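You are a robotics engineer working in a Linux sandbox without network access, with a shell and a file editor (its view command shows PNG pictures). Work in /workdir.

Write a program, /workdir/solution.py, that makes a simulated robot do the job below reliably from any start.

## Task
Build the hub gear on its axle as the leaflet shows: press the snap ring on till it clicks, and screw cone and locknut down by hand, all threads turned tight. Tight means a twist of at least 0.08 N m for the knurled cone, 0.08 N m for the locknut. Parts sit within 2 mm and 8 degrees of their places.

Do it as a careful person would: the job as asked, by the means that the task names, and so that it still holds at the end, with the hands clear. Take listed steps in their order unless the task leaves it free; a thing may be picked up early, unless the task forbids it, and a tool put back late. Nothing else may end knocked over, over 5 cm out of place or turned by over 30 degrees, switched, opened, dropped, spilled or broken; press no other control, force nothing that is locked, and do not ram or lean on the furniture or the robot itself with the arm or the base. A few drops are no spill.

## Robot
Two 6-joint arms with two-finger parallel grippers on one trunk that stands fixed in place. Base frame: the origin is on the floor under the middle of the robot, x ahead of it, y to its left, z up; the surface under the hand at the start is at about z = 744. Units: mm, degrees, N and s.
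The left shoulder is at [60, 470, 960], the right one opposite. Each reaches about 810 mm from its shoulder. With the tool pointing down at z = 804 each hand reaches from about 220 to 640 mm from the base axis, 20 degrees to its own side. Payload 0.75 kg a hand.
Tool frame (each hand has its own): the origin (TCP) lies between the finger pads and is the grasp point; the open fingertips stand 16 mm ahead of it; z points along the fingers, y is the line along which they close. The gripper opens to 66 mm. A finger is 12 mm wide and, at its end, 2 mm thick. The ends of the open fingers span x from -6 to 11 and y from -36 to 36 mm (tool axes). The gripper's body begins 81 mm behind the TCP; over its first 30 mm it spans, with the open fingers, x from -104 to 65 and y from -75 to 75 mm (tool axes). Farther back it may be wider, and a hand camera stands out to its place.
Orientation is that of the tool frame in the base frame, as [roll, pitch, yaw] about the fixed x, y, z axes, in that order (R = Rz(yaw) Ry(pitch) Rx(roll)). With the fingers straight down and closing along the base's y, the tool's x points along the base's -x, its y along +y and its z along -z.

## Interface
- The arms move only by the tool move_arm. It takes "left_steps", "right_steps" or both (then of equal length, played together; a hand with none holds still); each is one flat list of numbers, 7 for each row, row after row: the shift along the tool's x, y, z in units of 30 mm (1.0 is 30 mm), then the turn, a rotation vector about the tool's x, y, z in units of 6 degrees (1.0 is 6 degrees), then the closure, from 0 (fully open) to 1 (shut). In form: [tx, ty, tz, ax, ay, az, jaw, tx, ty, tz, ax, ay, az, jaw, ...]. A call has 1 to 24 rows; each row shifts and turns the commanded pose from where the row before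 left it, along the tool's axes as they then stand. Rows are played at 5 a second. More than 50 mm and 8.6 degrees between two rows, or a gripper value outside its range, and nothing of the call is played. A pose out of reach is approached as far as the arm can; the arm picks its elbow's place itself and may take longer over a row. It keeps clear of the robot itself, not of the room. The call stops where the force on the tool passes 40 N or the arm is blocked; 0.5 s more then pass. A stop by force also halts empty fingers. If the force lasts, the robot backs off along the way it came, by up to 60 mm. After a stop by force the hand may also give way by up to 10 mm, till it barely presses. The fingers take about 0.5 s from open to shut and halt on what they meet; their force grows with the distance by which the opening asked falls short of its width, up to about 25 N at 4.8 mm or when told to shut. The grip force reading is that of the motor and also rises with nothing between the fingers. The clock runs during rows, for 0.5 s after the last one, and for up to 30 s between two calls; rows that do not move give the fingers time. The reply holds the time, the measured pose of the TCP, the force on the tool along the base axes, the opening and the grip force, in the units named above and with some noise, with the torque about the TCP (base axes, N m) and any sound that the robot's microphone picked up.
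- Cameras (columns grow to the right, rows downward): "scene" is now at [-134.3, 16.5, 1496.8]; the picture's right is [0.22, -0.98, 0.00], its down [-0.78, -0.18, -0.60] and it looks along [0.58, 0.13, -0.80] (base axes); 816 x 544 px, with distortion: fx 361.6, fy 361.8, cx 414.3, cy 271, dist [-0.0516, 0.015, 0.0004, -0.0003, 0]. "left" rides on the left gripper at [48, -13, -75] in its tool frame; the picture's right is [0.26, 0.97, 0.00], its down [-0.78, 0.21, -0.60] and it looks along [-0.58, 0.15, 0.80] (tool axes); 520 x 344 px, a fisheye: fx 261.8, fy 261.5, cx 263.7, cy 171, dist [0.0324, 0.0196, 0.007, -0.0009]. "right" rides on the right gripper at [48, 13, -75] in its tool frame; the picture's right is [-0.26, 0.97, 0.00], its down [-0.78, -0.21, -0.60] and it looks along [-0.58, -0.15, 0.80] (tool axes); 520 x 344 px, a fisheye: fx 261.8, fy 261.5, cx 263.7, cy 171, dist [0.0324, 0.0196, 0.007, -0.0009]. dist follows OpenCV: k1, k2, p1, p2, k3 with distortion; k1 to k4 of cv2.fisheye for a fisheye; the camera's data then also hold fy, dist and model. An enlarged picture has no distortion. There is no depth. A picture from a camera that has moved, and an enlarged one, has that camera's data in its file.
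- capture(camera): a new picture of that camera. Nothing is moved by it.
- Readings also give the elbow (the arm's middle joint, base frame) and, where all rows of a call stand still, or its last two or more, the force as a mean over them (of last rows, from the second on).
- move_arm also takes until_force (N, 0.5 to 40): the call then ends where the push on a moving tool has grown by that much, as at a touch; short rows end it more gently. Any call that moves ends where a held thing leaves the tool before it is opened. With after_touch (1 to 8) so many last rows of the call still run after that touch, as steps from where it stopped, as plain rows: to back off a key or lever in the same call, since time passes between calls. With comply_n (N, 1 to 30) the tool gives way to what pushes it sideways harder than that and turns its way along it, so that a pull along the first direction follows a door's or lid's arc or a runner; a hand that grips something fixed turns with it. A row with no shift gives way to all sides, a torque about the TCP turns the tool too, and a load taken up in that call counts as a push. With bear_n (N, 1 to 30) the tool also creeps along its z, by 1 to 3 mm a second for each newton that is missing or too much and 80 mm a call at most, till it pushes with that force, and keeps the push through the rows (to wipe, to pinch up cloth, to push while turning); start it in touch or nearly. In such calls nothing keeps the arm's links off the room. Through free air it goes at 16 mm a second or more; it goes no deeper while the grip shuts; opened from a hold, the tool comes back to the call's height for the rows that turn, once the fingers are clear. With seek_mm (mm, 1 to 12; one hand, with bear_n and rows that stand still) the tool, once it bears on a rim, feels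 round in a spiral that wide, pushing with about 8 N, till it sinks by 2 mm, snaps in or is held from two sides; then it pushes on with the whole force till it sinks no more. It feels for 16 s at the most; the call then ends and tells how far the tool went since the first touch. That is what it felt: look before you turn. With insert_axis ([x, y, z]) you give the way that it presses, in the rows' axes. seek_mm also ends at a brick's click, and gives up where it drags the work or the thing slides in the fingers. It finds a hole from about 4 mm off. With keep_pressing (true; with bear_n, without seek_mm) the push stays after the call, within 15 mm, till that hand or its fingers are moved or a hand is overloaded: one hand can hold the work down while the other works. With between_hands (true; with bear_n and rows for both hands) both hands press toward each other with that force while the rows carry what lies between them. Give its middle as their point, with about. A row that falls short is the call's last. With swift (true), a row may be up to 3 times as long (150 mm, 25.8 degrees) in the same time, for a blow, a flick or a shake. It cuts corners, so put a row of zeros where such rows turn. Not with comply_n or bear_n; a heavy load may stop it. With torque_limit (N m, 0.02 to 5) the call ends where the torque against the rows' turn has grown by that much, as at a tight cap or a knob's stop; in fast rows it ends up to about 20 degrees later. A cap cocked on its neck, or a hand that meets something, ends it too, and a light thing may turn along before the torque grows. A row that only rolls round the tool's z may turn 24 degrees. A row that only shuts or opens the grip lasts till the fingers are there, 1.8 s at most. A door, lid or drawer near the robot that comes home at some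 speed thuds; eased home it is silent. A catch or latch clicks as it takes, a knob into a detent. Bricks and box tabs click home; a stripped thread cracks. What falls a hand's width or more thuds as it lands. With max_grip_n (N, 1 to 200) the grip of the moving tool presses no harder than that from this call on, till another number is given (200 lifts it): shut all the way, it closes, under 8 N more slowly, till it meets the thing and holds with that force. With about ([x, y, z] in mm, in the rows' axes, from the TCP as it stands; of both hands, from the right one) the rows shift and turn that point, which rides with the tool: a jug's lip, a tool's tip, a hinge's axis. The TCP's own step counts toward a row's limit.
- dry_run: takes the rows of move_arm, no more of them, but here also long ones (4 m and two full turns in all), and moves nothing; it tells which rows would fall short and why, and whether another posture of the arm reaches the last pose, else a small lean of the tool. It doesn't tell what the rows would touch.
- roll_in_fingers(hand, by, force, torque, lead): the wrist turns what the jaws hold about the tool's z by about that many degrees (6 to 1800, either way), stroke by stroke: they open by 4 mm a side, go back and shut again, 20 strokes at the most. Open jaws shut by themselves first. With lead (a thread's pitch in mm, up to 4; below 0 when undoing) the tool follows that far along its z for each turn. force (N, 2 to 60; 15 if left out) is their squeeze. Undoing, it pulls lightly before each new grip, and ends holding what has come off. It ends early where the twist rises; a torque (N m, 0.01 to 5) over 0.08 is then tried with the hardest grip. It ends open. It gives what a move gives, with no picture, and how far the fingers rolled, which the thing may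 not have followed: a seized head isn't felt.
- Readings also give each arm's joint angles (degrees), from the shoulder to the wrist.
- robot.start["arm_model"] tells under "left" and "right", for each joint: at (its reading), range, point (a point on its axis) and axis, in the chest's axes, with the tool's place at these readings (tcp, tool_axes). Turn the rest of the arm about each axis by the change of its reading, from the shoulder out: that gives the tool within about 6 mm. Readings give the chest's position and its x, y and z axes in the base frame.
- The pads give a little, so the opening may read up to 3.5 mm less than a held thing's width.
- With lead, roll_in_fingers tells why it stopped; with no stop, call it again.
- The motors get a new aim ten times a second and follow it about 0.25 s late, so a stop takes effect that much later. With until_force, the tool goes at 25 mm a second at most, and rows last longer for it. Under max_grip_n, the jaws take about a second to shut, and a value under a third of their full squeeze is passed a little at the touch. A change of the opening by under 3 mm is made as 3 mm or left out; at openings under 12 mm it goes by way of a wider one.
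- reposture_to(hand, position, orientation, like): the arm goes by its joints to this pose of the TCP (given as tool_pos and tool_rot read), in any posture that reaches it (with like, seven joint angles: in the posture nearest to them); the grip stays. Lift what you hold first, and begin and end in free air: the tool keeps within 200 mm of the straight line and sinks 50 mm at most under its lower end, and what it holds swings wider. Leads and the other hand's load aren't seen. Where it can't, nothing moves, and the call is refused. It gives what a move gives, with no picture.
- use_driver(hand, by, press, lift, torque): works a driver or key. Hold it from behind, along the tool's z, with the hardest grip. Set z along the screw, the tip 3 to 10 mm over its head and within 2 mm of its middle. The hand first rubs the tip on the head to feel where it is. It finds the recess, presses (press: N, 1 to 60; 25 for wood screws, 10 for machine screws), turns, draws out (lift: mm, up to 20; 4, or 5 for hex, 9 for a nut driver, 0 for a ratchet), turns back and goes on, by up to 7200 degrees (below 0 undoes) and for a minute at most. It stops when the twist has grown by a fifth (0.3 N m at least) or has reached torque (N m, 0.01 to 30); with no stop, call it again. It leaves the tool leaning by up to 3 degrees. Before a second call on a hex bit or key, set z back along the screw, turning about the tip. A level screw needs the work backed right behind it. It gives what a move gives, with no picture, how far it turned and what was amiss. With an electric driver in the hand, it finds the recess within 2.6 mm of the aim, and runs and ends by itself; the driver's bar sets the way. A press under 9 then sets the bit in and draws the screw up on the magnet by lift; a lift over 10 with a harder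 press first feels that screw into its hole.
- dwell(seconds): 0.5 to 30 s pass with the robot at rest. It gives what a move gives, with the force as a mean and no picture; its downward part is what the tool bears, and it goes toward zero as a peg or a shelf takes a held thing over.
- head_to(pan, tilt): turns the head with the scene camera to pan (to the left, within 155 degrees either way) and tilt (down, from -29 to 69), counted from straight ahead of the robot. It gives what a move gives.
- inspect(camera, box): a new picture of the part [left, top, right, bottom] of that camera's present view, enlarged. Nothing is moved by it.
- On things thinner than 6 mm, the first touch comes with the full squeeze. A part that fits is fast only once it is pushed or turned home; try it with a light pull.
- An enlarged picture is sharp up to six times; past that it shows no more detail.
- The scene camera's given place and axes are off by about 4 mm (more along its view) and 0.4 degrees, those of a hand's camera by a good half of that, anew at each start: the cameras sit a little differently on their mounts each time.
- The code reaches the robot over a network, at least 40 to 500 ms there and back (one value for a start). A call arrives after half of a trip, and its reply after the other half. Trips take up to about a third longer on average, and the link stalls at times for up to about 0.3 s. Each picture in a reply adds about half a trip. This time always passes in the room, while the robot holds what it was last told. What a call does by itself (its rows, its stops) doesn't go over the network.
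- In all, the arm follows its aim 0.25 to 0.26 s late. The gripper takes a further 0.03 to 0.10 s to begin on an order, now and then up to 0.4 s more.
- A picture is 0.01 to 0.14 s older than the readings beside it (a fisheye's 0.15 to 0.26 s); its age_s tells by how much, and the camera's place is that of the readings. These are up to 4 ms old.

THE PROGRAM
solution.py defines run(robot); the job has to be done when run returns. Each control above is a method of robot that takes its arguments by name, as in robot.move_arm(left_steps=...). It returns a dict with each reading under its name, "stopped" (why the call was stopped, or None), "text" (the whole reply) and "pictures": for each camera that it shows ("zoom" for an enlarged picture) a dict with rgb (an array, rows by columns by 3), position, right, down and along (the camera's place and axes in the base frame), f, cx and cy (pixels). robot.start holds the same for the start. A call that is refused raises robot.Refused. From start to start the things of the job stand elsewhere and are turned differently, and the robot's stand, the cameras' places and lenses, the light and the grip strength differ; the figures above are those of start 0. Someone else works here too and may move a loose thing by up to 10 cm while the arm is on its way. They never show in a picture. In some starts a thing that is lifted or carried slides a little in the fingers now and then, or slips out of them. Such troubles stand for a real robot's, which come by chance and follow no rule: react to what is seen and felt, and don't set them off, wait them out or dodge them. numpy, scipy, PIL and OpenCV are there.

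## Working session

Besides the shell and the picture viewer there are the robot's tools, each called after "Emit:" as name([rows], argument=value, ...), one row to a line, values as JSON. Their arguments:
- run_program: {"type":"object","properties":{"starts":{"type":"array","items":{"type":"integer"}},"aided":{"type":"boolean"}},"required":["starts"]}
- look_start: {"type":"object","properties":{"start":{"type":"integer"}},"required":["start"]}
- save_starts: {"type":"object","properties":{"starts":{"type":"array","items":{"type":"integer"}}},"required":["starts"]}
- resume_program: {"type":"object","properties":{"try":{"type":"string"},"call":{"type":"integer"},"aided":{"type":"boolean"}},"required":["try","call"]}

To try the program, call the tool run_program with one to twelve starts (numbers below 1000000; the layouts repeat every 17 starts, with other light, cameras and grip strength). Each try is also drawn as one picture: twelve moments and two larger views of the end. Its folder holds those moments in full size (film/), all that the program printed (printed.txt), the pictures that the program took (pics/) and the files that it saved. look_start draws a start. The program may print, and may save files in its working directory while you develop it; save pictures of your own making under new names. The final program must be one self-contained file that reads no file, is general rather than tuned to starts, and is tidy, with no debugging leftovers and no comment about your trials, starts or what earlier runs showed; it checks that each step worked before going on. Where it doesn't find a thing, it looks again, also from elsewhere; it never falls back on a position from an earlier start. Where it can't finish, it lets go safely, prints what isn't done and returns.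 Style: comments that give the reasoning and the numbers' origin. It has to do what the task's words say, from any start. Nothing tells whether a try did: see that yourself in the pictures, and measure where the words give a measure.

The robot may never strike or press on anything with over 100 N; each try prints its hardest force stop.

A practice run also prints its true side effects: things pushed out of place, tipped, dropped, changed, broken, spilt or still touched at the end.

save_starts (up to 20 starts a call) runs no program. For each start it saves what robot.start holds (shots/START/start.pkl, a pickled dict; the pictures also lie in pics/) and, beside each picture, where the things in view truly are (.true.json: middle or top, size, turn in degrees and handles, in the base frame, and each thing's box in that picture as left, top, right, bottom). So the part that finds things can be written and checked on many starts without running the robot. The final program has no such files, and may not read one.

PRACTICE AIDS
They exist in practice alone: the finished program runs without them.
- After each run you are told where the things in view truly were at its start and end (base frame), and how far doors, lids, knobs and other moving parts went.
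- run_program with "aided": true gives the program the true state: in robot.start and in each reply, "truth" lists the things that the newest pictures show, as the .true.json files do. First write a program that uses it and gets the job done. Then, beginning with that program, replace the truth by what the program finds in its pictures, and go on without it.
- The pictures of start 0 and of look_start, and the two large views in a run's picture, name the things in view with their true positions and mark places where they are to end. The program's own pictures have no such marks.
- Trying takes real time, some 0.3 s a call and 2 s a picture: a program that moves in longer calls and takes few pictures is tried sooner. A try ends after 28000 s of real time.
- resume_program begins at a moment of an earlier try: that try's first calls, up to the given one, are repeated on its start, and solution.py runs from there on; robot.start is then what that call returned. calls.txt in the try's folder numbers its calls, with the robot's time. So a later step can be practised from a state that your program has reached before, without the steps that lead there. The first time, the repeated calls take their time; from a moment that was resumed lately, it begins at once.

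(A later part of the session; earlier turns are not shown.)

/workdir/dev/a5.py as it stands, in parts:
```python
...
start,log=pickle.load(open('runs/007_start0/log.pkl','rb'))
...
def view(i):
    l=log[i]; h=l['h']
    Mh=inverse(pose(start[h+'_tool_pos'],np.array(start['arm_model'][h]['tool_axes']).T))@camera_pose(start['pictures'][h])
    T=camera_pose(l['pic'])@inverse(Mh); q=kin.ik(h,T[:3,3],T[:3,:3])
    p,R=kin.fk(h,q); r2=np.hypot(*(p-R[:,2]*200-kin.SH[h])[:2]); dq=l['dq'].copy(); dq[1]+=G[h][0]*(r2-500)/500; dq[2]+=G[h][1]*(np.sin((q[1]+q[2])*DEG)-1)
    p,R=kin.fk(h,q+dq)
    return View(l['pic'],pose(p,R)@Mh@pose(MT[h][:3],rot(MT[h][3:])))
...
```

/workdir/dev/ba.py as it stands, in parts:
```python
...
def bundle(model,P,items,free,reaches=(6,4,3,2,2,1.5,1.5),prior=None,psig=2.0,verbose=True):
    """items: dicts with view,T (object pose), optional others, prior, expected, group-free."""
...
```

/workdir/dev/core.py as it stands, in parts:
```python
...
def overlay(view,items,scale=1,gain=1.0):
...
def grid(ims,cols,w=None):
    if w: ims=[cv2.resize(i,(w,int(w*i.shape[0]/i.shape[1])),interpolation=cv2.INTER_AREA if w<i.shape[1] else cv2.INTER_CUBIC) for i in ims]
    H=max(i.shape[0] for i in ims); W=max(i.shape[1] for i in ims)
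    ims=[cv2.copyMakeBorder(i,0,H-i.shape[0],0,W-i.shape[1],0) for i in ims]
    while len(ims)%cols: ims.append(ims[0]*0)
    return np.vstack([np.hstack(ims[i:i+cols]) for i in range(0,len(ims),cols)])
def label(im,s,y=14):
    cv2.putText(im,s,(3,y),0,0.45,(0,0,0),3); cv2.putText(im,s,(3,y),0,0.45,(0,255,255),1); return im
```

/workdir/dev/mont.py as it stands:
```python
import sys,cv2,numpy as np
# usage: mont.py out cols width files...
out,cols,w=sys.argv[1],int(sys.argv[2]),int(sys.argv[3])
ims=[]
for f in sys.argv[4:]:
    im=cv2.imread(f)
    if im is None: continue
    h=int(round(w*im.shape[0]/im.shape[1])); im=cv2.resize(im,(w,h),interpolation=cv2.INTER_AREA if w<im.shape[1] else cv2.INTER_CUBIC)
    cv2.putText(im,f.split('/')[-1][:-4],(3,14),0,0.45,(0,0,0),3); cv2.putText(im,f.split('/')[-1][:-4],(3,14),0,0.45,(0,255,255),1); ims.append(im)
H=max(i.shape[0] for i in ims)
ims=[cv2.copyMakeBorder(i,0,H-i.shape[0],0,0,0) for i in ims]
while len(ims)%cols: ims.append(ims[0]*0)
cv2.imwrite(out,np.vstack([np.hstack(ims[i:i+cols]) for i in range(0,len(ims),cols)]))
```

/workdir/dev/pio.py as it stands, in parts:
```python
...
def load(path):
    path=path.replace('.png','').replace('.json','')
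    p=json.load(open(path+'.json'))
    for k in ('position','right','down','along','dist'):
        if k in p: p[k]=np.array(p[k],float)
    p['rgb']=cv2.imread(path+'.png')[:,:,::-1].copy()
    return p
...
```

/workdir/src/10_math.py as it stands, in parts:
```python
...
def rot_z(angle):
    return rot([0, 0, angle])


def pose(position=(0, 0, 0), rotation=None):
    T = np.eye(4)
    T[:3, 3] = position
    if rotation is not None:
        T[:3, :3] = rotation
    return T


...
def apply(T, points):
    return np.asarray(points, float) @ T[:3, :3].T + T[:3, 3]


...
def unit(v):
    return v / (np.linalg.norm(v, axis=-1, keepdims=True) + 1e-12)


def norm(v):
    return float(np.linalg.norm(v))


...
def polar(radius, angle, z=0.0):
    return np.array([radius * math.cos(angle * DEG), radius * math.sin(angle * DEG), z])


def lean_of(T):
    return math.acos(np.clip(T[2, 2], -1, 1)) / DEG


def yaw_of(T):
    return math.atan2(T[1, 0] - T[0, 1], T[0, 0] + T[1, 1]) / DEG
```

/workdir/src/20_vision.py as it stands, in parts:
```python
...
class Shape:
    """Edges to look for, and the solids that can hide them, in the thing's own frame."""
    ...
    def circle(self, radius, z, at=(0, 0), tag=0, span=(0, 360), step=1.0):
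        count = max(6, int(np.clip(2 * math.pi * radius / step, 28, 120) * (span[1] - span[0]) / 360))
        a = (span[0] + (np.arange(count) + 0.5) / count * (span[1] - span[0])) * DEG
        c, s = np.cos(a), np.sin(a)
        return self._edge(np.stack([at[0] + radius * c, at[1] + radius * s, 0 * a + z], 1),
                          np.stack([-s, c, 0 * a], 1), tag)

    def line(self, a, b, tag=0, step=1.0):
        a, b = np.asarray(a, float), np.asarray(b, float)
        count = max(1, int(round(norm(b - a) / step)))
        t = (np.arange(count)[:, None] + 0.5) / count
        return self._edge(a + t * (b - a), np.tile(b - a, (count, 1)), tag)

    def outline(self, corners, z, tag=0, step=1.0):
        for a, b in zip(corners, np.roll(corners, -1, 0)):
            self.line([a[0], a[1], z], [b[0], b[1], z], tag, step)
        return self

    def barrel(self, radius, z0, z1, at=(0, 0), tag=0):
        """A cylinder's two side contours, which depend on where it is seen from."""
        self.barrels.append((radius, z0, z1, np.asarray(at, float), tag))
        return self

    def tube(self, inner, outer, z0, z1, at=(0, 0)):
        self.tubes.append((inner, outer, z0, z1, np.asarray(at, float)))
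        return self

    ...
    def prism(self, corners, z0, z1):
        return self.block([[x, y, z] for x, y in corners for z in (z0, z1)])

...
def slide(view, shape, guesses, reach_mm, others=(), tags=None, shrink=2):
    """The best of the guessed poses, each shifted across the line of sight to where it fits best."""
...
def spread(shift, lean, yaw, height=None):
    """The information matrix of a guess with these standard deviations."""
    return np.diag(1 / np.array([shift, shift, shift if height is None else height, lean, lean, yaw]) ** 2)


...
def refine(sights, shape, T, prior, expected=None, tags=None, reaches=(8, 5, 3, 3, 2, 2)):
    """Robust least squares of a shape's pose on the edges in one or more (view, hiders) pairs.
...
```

View /workdir/start0/pics/000_scene.png

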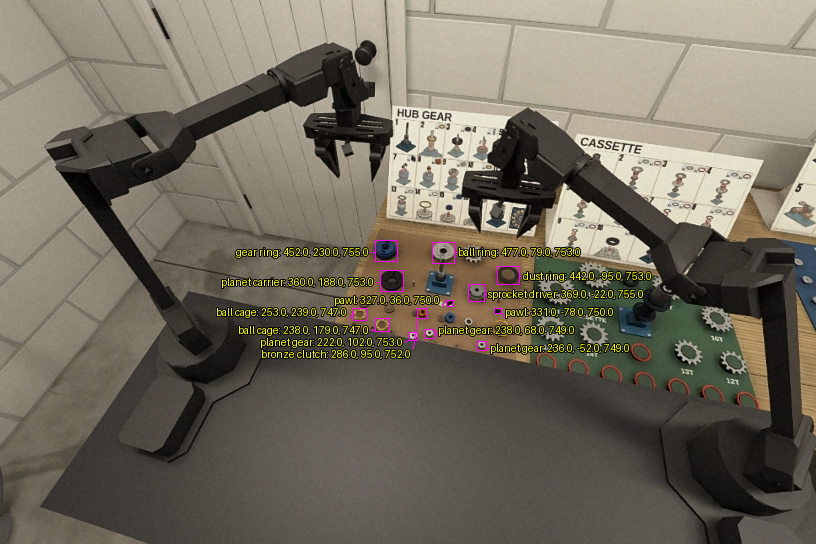

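```bash
cd /workdir; ls runs/002_start0/pics runs/003_start0/pics runs/004_start0/pics runs/005_start0/pics | grep -v json | tr '\n' ' '; cat runs/002_start0/calls.txt | head -40; python3 -c "
import json;print(json.load(open('shots/0/pics/000_scene.true.json')))" | head -c 3000
```

```text
runs/002_start0/pics: 000_left.png 000_right.png 000_scene.png 003_scene.png 004_zoom.png 005_zoom.png 006_zoom.png 007_zoom.png 008_zoom.png 009_zoom.png 010_zoom.png 011_zoom.png 012_zoom.png 013_zoom.png  runs/003_start0/pics: 000_left.png 000_right.png 000_scene.png  runs/004_start0/pics: 000_left.png 000_right.png 000_scene.png 003_left.png 061_left.png 062_zoom.png 065_left.png 066_zoom.png 067_scene.png  runs/005_start0/pics: 000_left.png 000_right.png 000_scene.png 003_right.png 004_zoom.png 005_zoom.png 008_zoom.png 009_zoom.png 1 2.1 s reposture_to
2 3.4 s reposture_to
3 3.5 s capture
4 3.6 s inspect
5 3.7 s inspect
6 3.8 s inspect
7 3.9 s inspect
8 4.1 s inspect
9 4.2 s inspect
10 4.3 s inspect
11 4.4 s inspect
12 4.5 s inspect
13 4.6 s inspect
{'time_s': 0.0, 'things': [{'name': 'ball cage', 'centre': [253.0, 239.0, 747.0], 'size': [31.0, 31.0, 6.0], 'yaw': -91.0, 'tilt': 0, 'foot_top_z': [744.0, 750.0], 'box': [353, 308, 366, 320]}, {'name': 'ball cage', 'centre': [238.0, 179.0, 747.0], 'size': [31.0, 31.0, 6.0], 'yaw': -112.0, 'tilt': 0, 'foot_top_z': [744.0, 750.0], 'box': [375, 318, 389, 331]}, {'name': 'planet carrier', 'centre': [360.0, 188.0, 753.0], 'size': [58.0, 58.0, 10.0], 'yaw': -90.0, 'tilt': 0, 'foot_top_z': [748.0, 758.0], 'box': [380, 270, 403, 291]}, {'name': 'planet pin', 'centre': [277.0, -48.0, 754.0], 'size': [6.0, 6.0, 20.0], 'yaw': -105.0, 'tilt': 0, 'foot_top_z': [744.0, 764.0]}, {'name': 'planet gear', 'centre': [222.0, 102.0, 753.0], 'size': [16.0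, 16.0, 10.0], 'yaw': -90.0, 'tilt': 0, 'foot_top_z': [748.0, 758.0], 'box': [409, 332, 417, 340]}, {'name': 'planet pin', 'centre': [360.0, -78.0, 754.0], 'size': [6.0, 6.0, 20.0], 'yaw': -37.0, 'tilt': 0, 'foot_top_z': [744.0, 764.0]}, {'name': 'planet gear', 'centre': [238.0, 68.0, 749.0], 'size': [16.0, 16.0, 10.0], 'yaw': -84.0, 'tilt': 0, 'foot_top_z': [744.0, 754.0], 'box': [425, 329, 434, 338]}, {'name': 'planet pin', 'centre': [361.0, 133.0, 754.0], 'size': [6.0, 6.0, 20.0], 'yaw': 157.0, 'tilt': 0, 'foot_top_z': [744.0, 764.0]}, {'name': 'planet gear', 'centre': [236.0, -52.0, 749.0], 'size': [16.0, 16.0, 10.0], 'yaw': -104.0, 'tilt': 0, 'foot_top_z': [744.0, 754.0], 'box': [477, 341, 486, 350]}, {'name': 'gear ring', 'centre': [452.0, 230.0, 755.0], 'size': [57.0, 58.0, 22.0], 'yaw': -98.0, 'tilt': 0, 'foot_top_z': [744.0, 766.0], 'box': [375, 240, 397, 261]}, {'name': 'pawl', 'centre': [327.0, 36.0, 750.0], 'size': [15.0, 7.0, 13.0], 'yaw': 143.0, 'tilt': 0, 'foot_top_z': [744.0, 757.0], 'box': [446, 300, 453, 306]}, {'name': 'pawl', 'centre': [331.0, -78.0, 750.0], 'size': [15.0, 7.0, 13.0], 'yaw': -73.0, 'tilt': 0, 'foot_top_z': [744.0, 757.0], 'box': [494, 308, 501, 313]}, {'name': 'bronze clutch', 'centre': [286.0, 95.0, 752.0], 'size': [22.0, 22.0, 12.0], 'yaw': -105.0, 'tilt': 12, 'foot_top_z': [743.0, 761.0], 'box': [417, 308, 427, 318]}, {'name': 'ball ring', 'centre': [477.0, 79.0, 753.0], 'size': [58.0, 58.0, 18.0], 'yaw': -89.0, 'tilt': 0, 'foot_top_z': [744.0, 762.0], 'box': [432, 242, 454, 263]}, {'name': 'sprocket driver', 'centre': [369.0, -22.0, 755.0], 'size': [41.0, 42.0, 22.0], 'yaw': -86.0, 'tilt': 0, 'foot_top_z': [744.0, 766.0], 'box': [468, 284, 484, 301]}, {'name': 'dust ring', 'centre': [442.0, -95.0, 753.0], 'size': [54.0, 54.0, 3.0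], 'yaw': -90.0, 'tilt': 0, 'foot_top_z': [752.0, 755.0], 'box': [497, 266, 519, 284]}]}
```

```bash
cd /workdir; python3 dev/mont.py m0.png 3 660 runs/002_start0/pics/0{04,05,06,07,08,09,10,11,12}_zoom.png
```

```text
(no output)
```

View /workdir/m0.png

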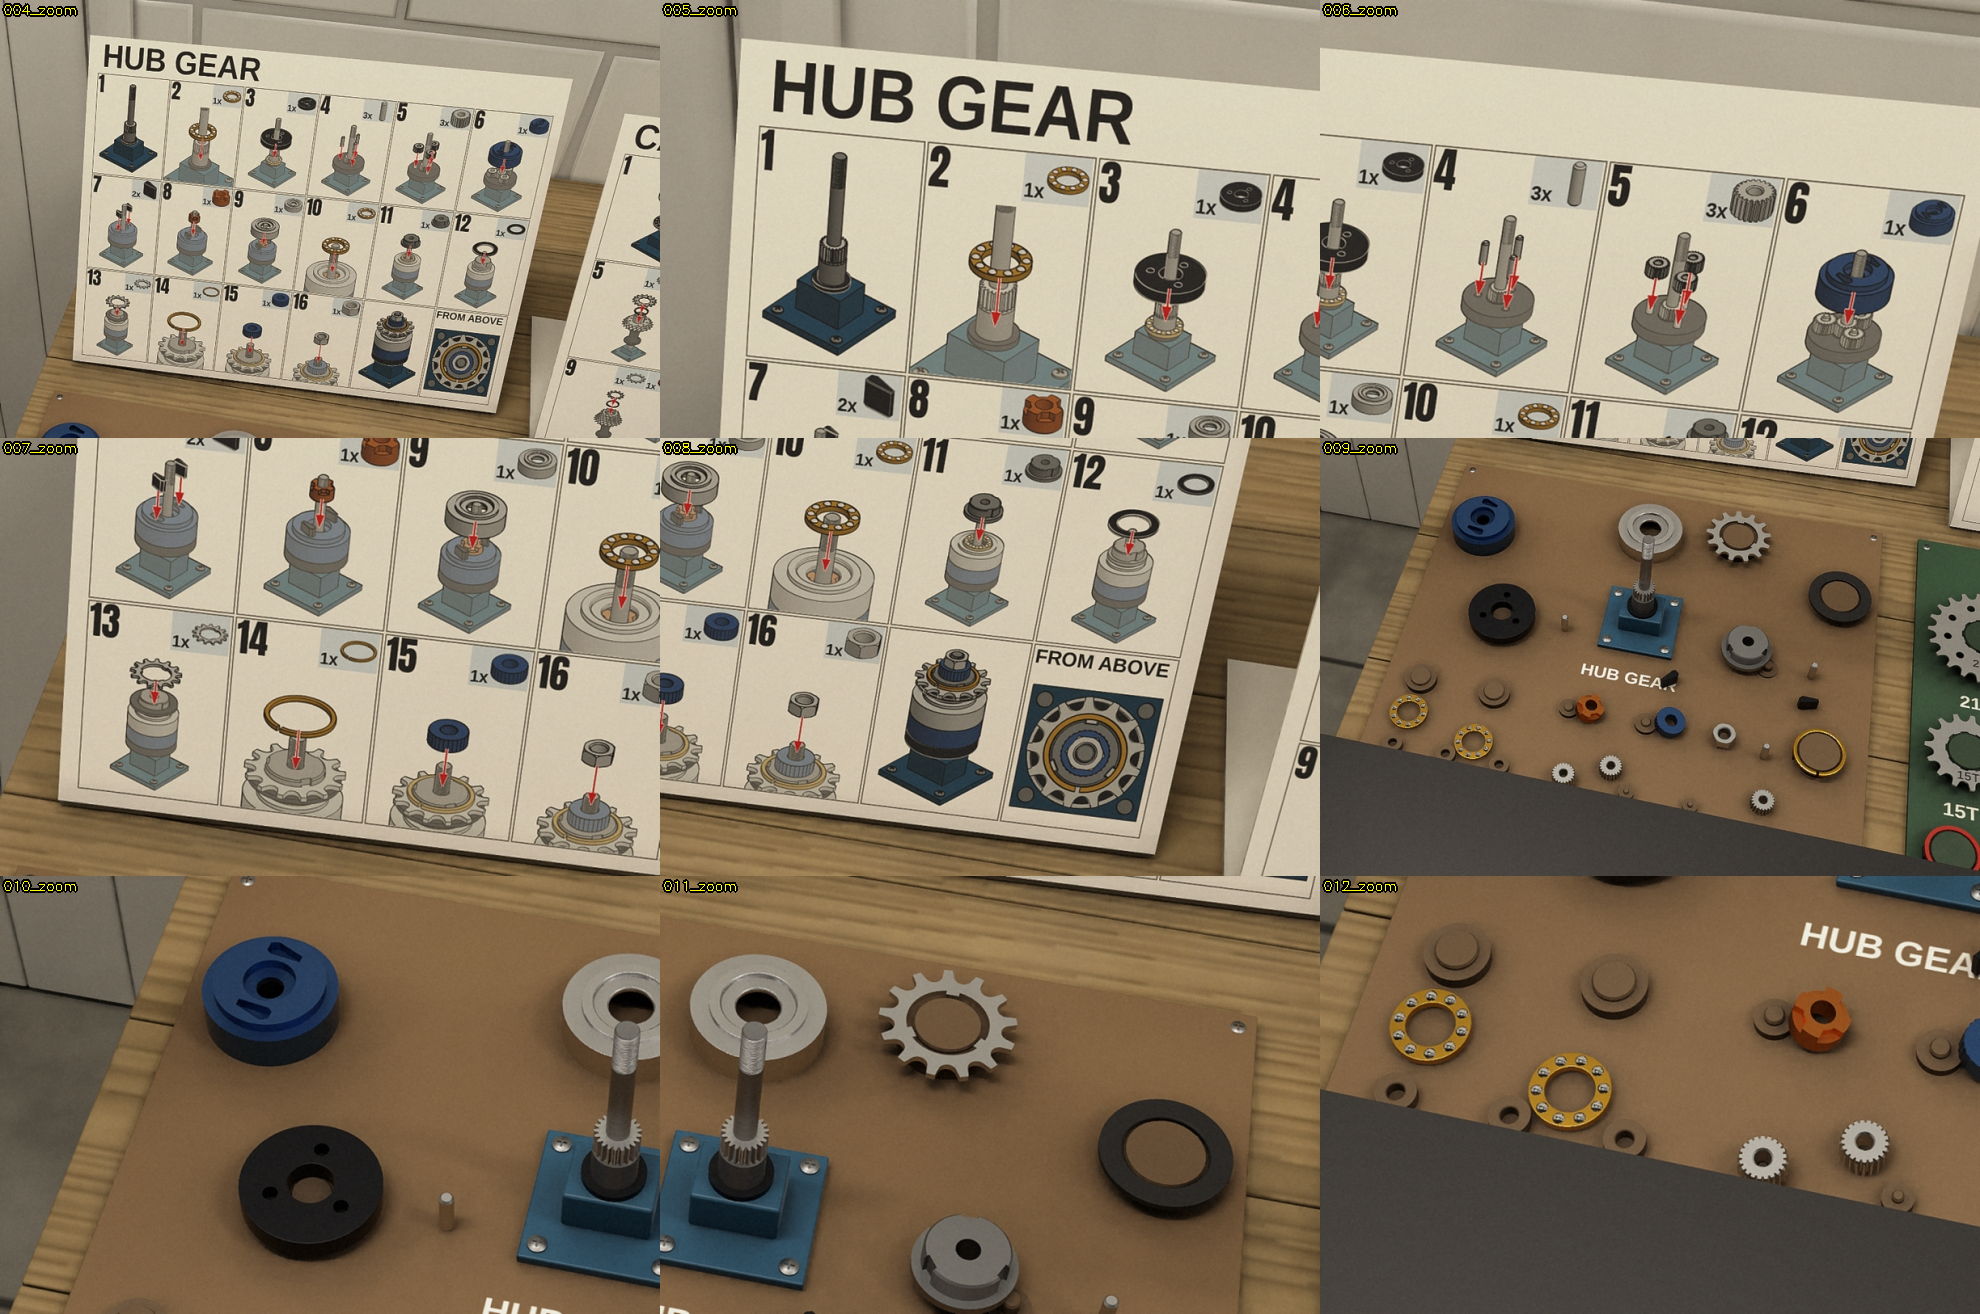

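```bash
cd /workdir; cat > /tmp/t.py <<'E'
import sys; sys.path.insert(0,'dev')
from a5 import *
ims=[]
for i,l in enumerate(log):
    if l['name'] in ('cone','nut','clutch') or 'ax' in l['name'] or 'top' in l['name']:
        v=view(i); print(i,l['name'],l['h'],l['A'],v.camera[:3,3],v.f); ims.append(label(np.clip(v.rgb[:,:,::-1]*1.3,0,255).astype(np.uint8).copy(),f"{i} {l['name']}"))
print([l['name'] for l in log])
cv2.imwrite('m0.png',grid(ims,3,520))
E
python3 /tmp/t.py
```

```text
16 clutch left [286.  95. 752.] [275.17 105.52 979.28] 1939.8
17 clutch left [286.  95. 752.] [300.65 166.94 880.41] 1779.2
18 clutch left [286.  95. 752.] [187.89 117.98 862.16] 1838.9
22 cone left [290.  30. 748.] [284.76  38.44 893.92] 1445.9
23 cone left [290.  30. 748.] [308.46 100.97 874.76] 1607.1
24 cone left [290.  30. 748.] [187.43  60.65 865.46] 1802.6
30 top left [383.  70. 855.] [374.04  75.26 996.25] 1728.7
31 top left [383.  70. 855.] [387.78 141.37 973.25] 1879.9
32 top left [383.  70. 855.] [283.7   79.38 963.62] 1939.8
45 nut right [285. -15. 752.] [284.27 -26.73 890.24] 1561.3
46 nut right [285. -15. 752.] [218.64 -42.55 872.48] 1742.5
47 nut right [285. -15. 752.] [ 317.18 -107.68  854.7 ] 1851.3
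['cage', 'cage', 'carrier', 'carrier', 'carrier', 'pin', 'pin', 'pin', 'planet', 'planet', 'gear ring', 'gear ring', 'gear ring', 'pawl', 'pawl', 'pawl', 'clutch', 'clutch', 'clutch', 'ball ring', 'ball ring', 'ball ring', 'cone', 'cone', 'cone', 'planet', 'planet', 'sun', 'sun', 'sun', 'top', 'top', 'top', 'driver', 'driver', 'driver', 'dust', 'dust', 'dust', 'sprocket', 'sprocket', 'sprocket', 'snap', 'snap', 'snap', 'nut', 'nut', 'nut']
```

View /workdir/m0.png

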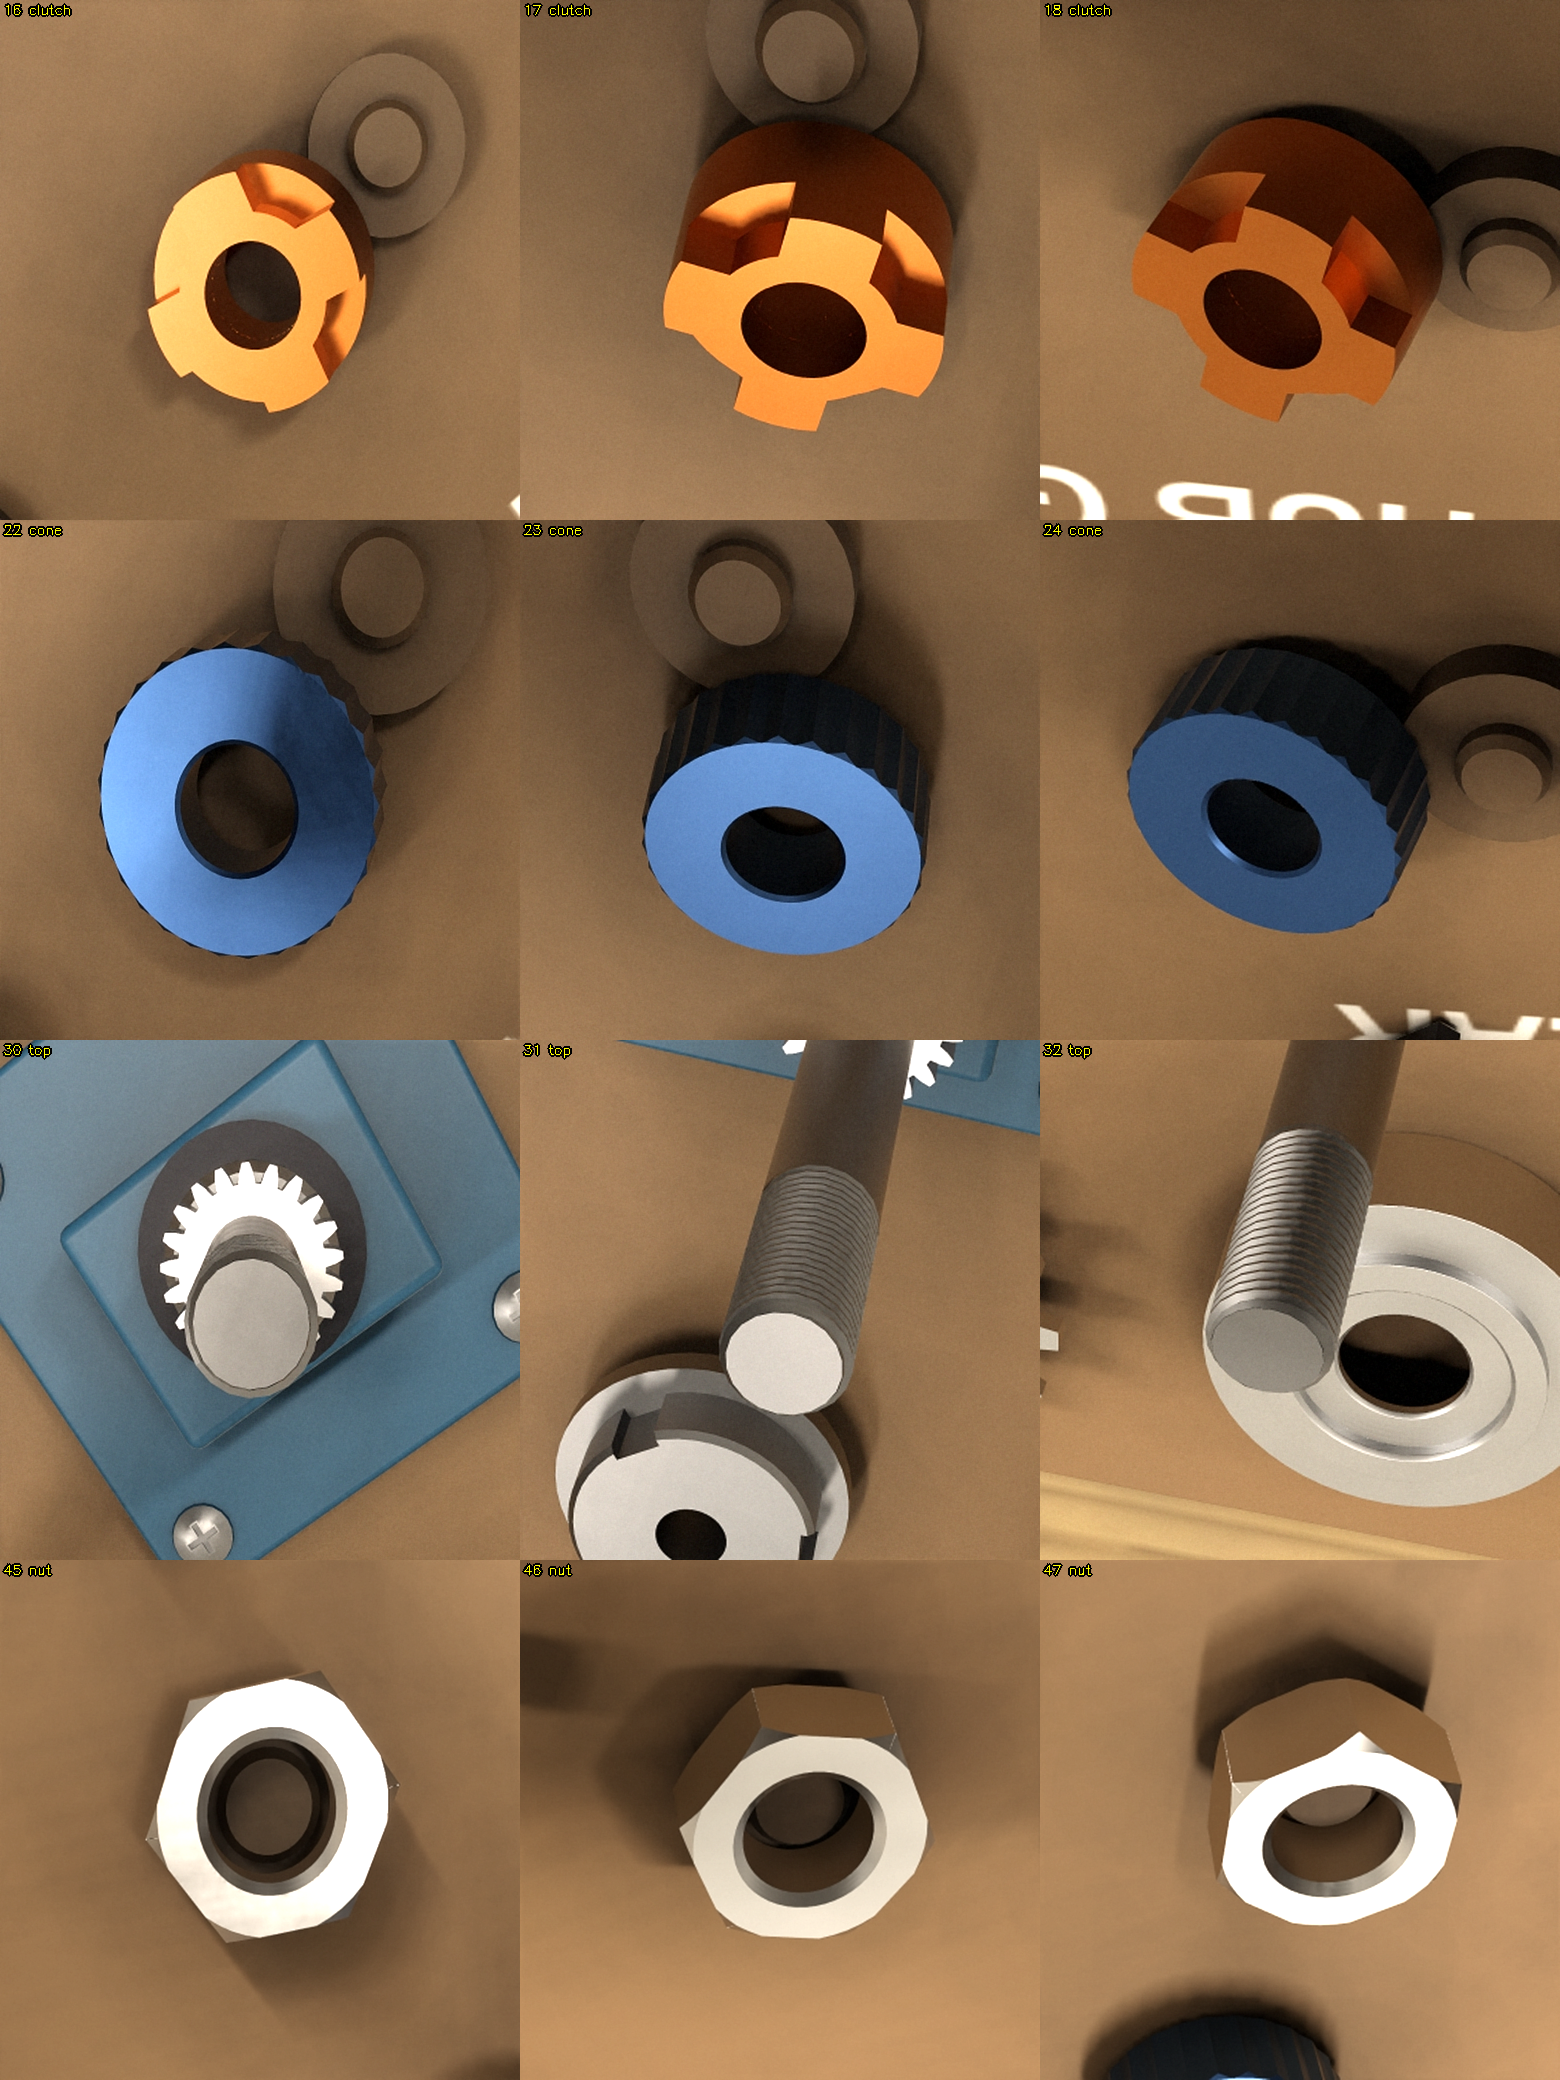

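```bash
cd /workdir; cat > dev/a8.py <<'E'
import sys; sys.path.insert(0,'dev')
from a5 import *
def cone(P):
    return Shape().circle(P['ro'],P['top']).circle(P['rc'],P['top']).circle(P['ri'],P['top']-P['ch']).circle(P['rb'],0.3).barrel(P['rb'],1,7).tube(P['ri'],P['ro'],0.3,P['top'])
def nut(P):
    s=Shape().circle(P['rc'],P['top']).circle(P['ri'],P['top']-P['ch']); o=np.array([polar(P['ac'],60*k)[:2] for k in range(6)])
    s.circle(P['ro'],P['top']); s.outline(o,P['bot']).prism(o,P['bot'],P['top']-.7)
    for c in o: s.line([*c,1],[*c,7],step=.5)
    return s
def clutch(P):
    s=Shape().circle(P['ri'],12).circle(P['ro'],P['bot']).barrel(P['ro'],1,7).tube(0,P['ro'],P['bot'],P['zn']).tube(0,P['rn'],0,12)
    for k in range(4):
        a=90*k; R=rot_z(a); s.circle(P['ro'],12,span=(a-14,a+14),step=.6).circle(P['rn'],12,span=(a+25,a+65),step=.6).circle(P['ro'],P['zn'],span=(a+18,a+72),step=.6)
        for g in (-1,1): s.line(R@[7.3,g*P['w'],12],R@[10.4,g*P['w'],12],step=.5).line(R@[10.45,g*P['w'],12],R@[10.45,g*P['w'],8.3],step=.5)
        s.prism([(R@[x,y,0])[:2] for x in (6,10.4) for y in (-P['w'],P['w'])],0,12)
    return s
def top(P):
    return Shape().circle(P['rt'],0).circle(P['r'],-P['ch'],span=(0,360)).barrel(P['r'],-20,-2).barrel(P['r2'],-40,-24).circle(P['r'],P['th']).tube(0,P['r'],-60,-P['ch'])
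def tri(items,pt):
    A=np.zeros((3,3)); b=np.zeros(3)
    for it in items:
        c=it['sights'][0][0].camera[:3,3]; d=unit(apply(it['T'],pt)-c); M=np.eye(3)-np.outer(d,d); A+=M; b+=M@c
    X=np.linalg.solve(A,b)
    return X,[norm(X-it['sights'][0][0].camera[:3,3])/norm(apply(it['T'],pt)-it['sights'][0][0].camera[:3,3]) for it in items]
ims=[]
for name,f,P,ids,z0,fixed,tp,sym,leans in (
 ('cone',cone,dict(ro=10.5,rc=4.9,ri=4.4,ch=.5,rb=10.8,top=8.),(22,23,24),746,['ro'],8,1e9,(0,7,14)),
 ('nut',nut,dict(ro=7.45,rc=4.9,ri=4.25,ch=.6,ac=8.6,bot=.6,top=8.),(45,46,47),748,['ac'],8,60,(0,)),
 ('clutch',clutch,dict(ro=10.9,ri=4.9,rn=7.6,w=3.,zn=8.,bot=0.),(16,17,18),746,['ro'],12,90,(12,)),
 ('top',top,dict(rt=4.,r=4.7,ch=.7,r2=4.65,th=-21.),(30,31,32),859.7,['r'],0,1e9,(0,))):
    items=[]
    for i in ids:
        v=view(i); S=f(P)
        gs=[pose(np.r_[log[i]['A'][:2],z0]+d*v.camera[:3,2],rot(polar(l,a))@rot_z(y)) for y in np.arange(0,min(sym,360),8 if sym<360 else 400) for l in leans for a in (range(0,360,45) if l else [0]) for d in ((-4,0,4) if name!='clutch' else (0,))]
        sc,T=slide(v,S,gs,9,shrink=3)
        ln=8 if leans[-1] else .2
        T=refine([(v,())],S,T,spread(5,ln,5),reaches=(10,10,8,6)).T
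        items.append(dict(sights=[(v,())],T=T,prior=spread(5,ln,5)))
    print(name,end=': '); P=bundle(f,P,items,[k for k in P if k not in fixed],reaches=(8,8,6,6,4,3,2,2,1.5,1.5))
    print('   ',tri(items,[0,0,tp]),[(round(lean_of(it['T']),1),round(yaw_of(it['T']),1)) for it in items])
    for it in items: ims.append(label(overlay(it['sights'][0][0],[(f(P),it['T'])],gain=1.3),name))
cv2.imwrite('m0.png',grid(ims,4,400))
E
python3 dev/a8.py
```

```text
cone: rc=4.75(0.01), ri=4.39(0.01), ch=0.39(0.04), rb=10.82(0.02), top=9.08(0.06) share 0.74
    (array([289.05,  27.94, 752.  ]), [1.1233969379257656, 1.1309126922163066, 1.1122432443811128]) [(6.9, -0.0), (10.9, -0.1), (10.5, -0.1)]
nut: ro=7.64(0.03), rc=4.90(0.03), ri=4.60(0.02), ch=0.04(0.06), bot=0.57(1.27), top=7.91(1.27) share 0.32
    (array([285.33, -14.28, 755.16]), [0.934482207920564, 0.984963448863309, 1.0790991180757998]) [(0.2, 33.0), (0.3, 29.3), (0.2, 34.5)]
clutch: ri=4.89(0.01), rn=7.45(0.01), w=3.14(0.02), zn=8.03(0.02), bot=0.86(0.03) share 0.77
    (array([286.61,  93.22, 756.27]), [1.0145764228928134, 1.0107360453099146, 1.0099040818500897]) [(12.2, 77.6), (12.5, 73.3), (12.5, 73.3)]
top: rt=4.03(0.01), ch=0.91(0.04), r2=4.67(0.01), th=-20.48(0.09) share 0.91
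    (array([383.2 ,  68.81, 860.14]), [1.0091693280919083, 1.0092254075131082, 1.0076906780985257]) [(0.0, -0.0), (0.2, 0.0), (0.5, -0.3)]
```

View /workdir/m0.png

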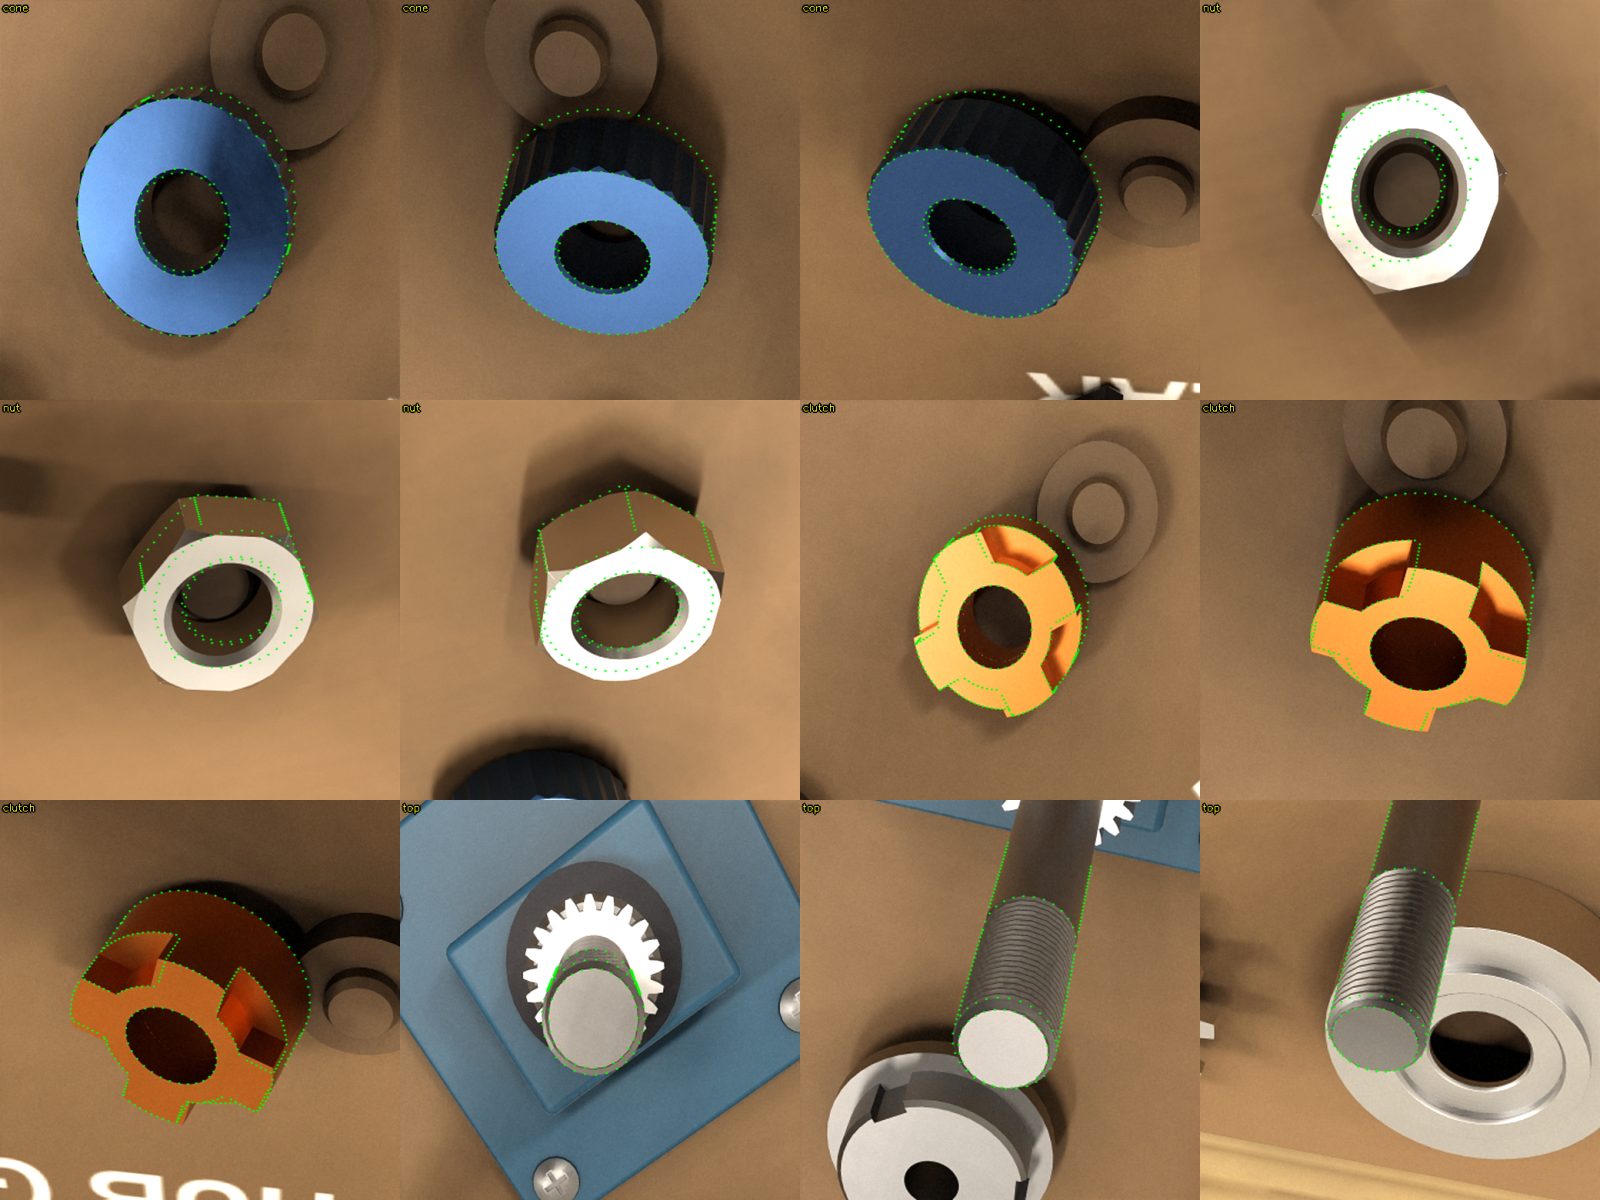

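```bash
cd /workdir; sed -i "s/dict(ro=10.5,rc=4.9,ri=4.4,ch=.5,rb=10.8,top=8.),(22,23,24),746,\['ro'\]/dict(ro=11.8,rc=5.34,ri=4.93,ch=.45,rb=12.2,top=8.),(22,23,24),745.5,['ro','top']/; s/dict(ro=7.45,rc=4.9,ri=4.25,ch=.6,ac=8.6,bot=.6,top=8.),(45,46,47),748,\['ac'\]/dict(ro=8.3,rc=5.6,ri=4.9,ch=.7,ac=9.7,bot=.6,top=8.),(45,46,47),748,['ac','top']/" dev/a8.py; python3 dev/a8.py
```

```text
cone: rc=5.36(0.01), ri=4.96(0.02), ch=0.44(0.04), rb=12.19(0.02) share 0.74
    (array([289.02,  27.9 , 753.36]), [0.9956010629223936, 1.0039515085538109, 1.0005951100612276]) [(5.1, 0.0), (10.8, 0.0), (10.8, -0.0)]
nut: ro=8.60(0.02), rc=5.63(0.01), ri=4.90(2.00), ch=0.70(2.00), bot=0.17(0.05) share 0.67
    (array([285.6 , -14.16, 756.25]), [1.0190777872425327, 1.018848519359767, 1.0166568612519635]) [(0.1, 10.7), (0.3, 30.0), (0.4, 30.7)]
clutch: ri=4.89(0.01), rn=7.45(0.01), w=3.14(0.02), zn=8.03(0.02), bot=0.86(0.03) share 0.77
    (array([286.61,  93.22, 756.27]), [1.0145764228928134, 1.0107360453099146, 1.0099040818500897]) [(12.2, 77.6), (12.5, 73.3), (12.5, 73.3)]
top: rt=4.03(0.01), ch=0.91(0.04), r2=4.67(0.01), th=-20.48(0.09) share 0.91
    (array([383.2 ,  68.81, 860.14]), [1.0091693280919083, 1.0092254075131082, 1.0076906780985257]) [(0.0, -0.0), (0.2, 0.0), (0.5, -0.3)]
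```

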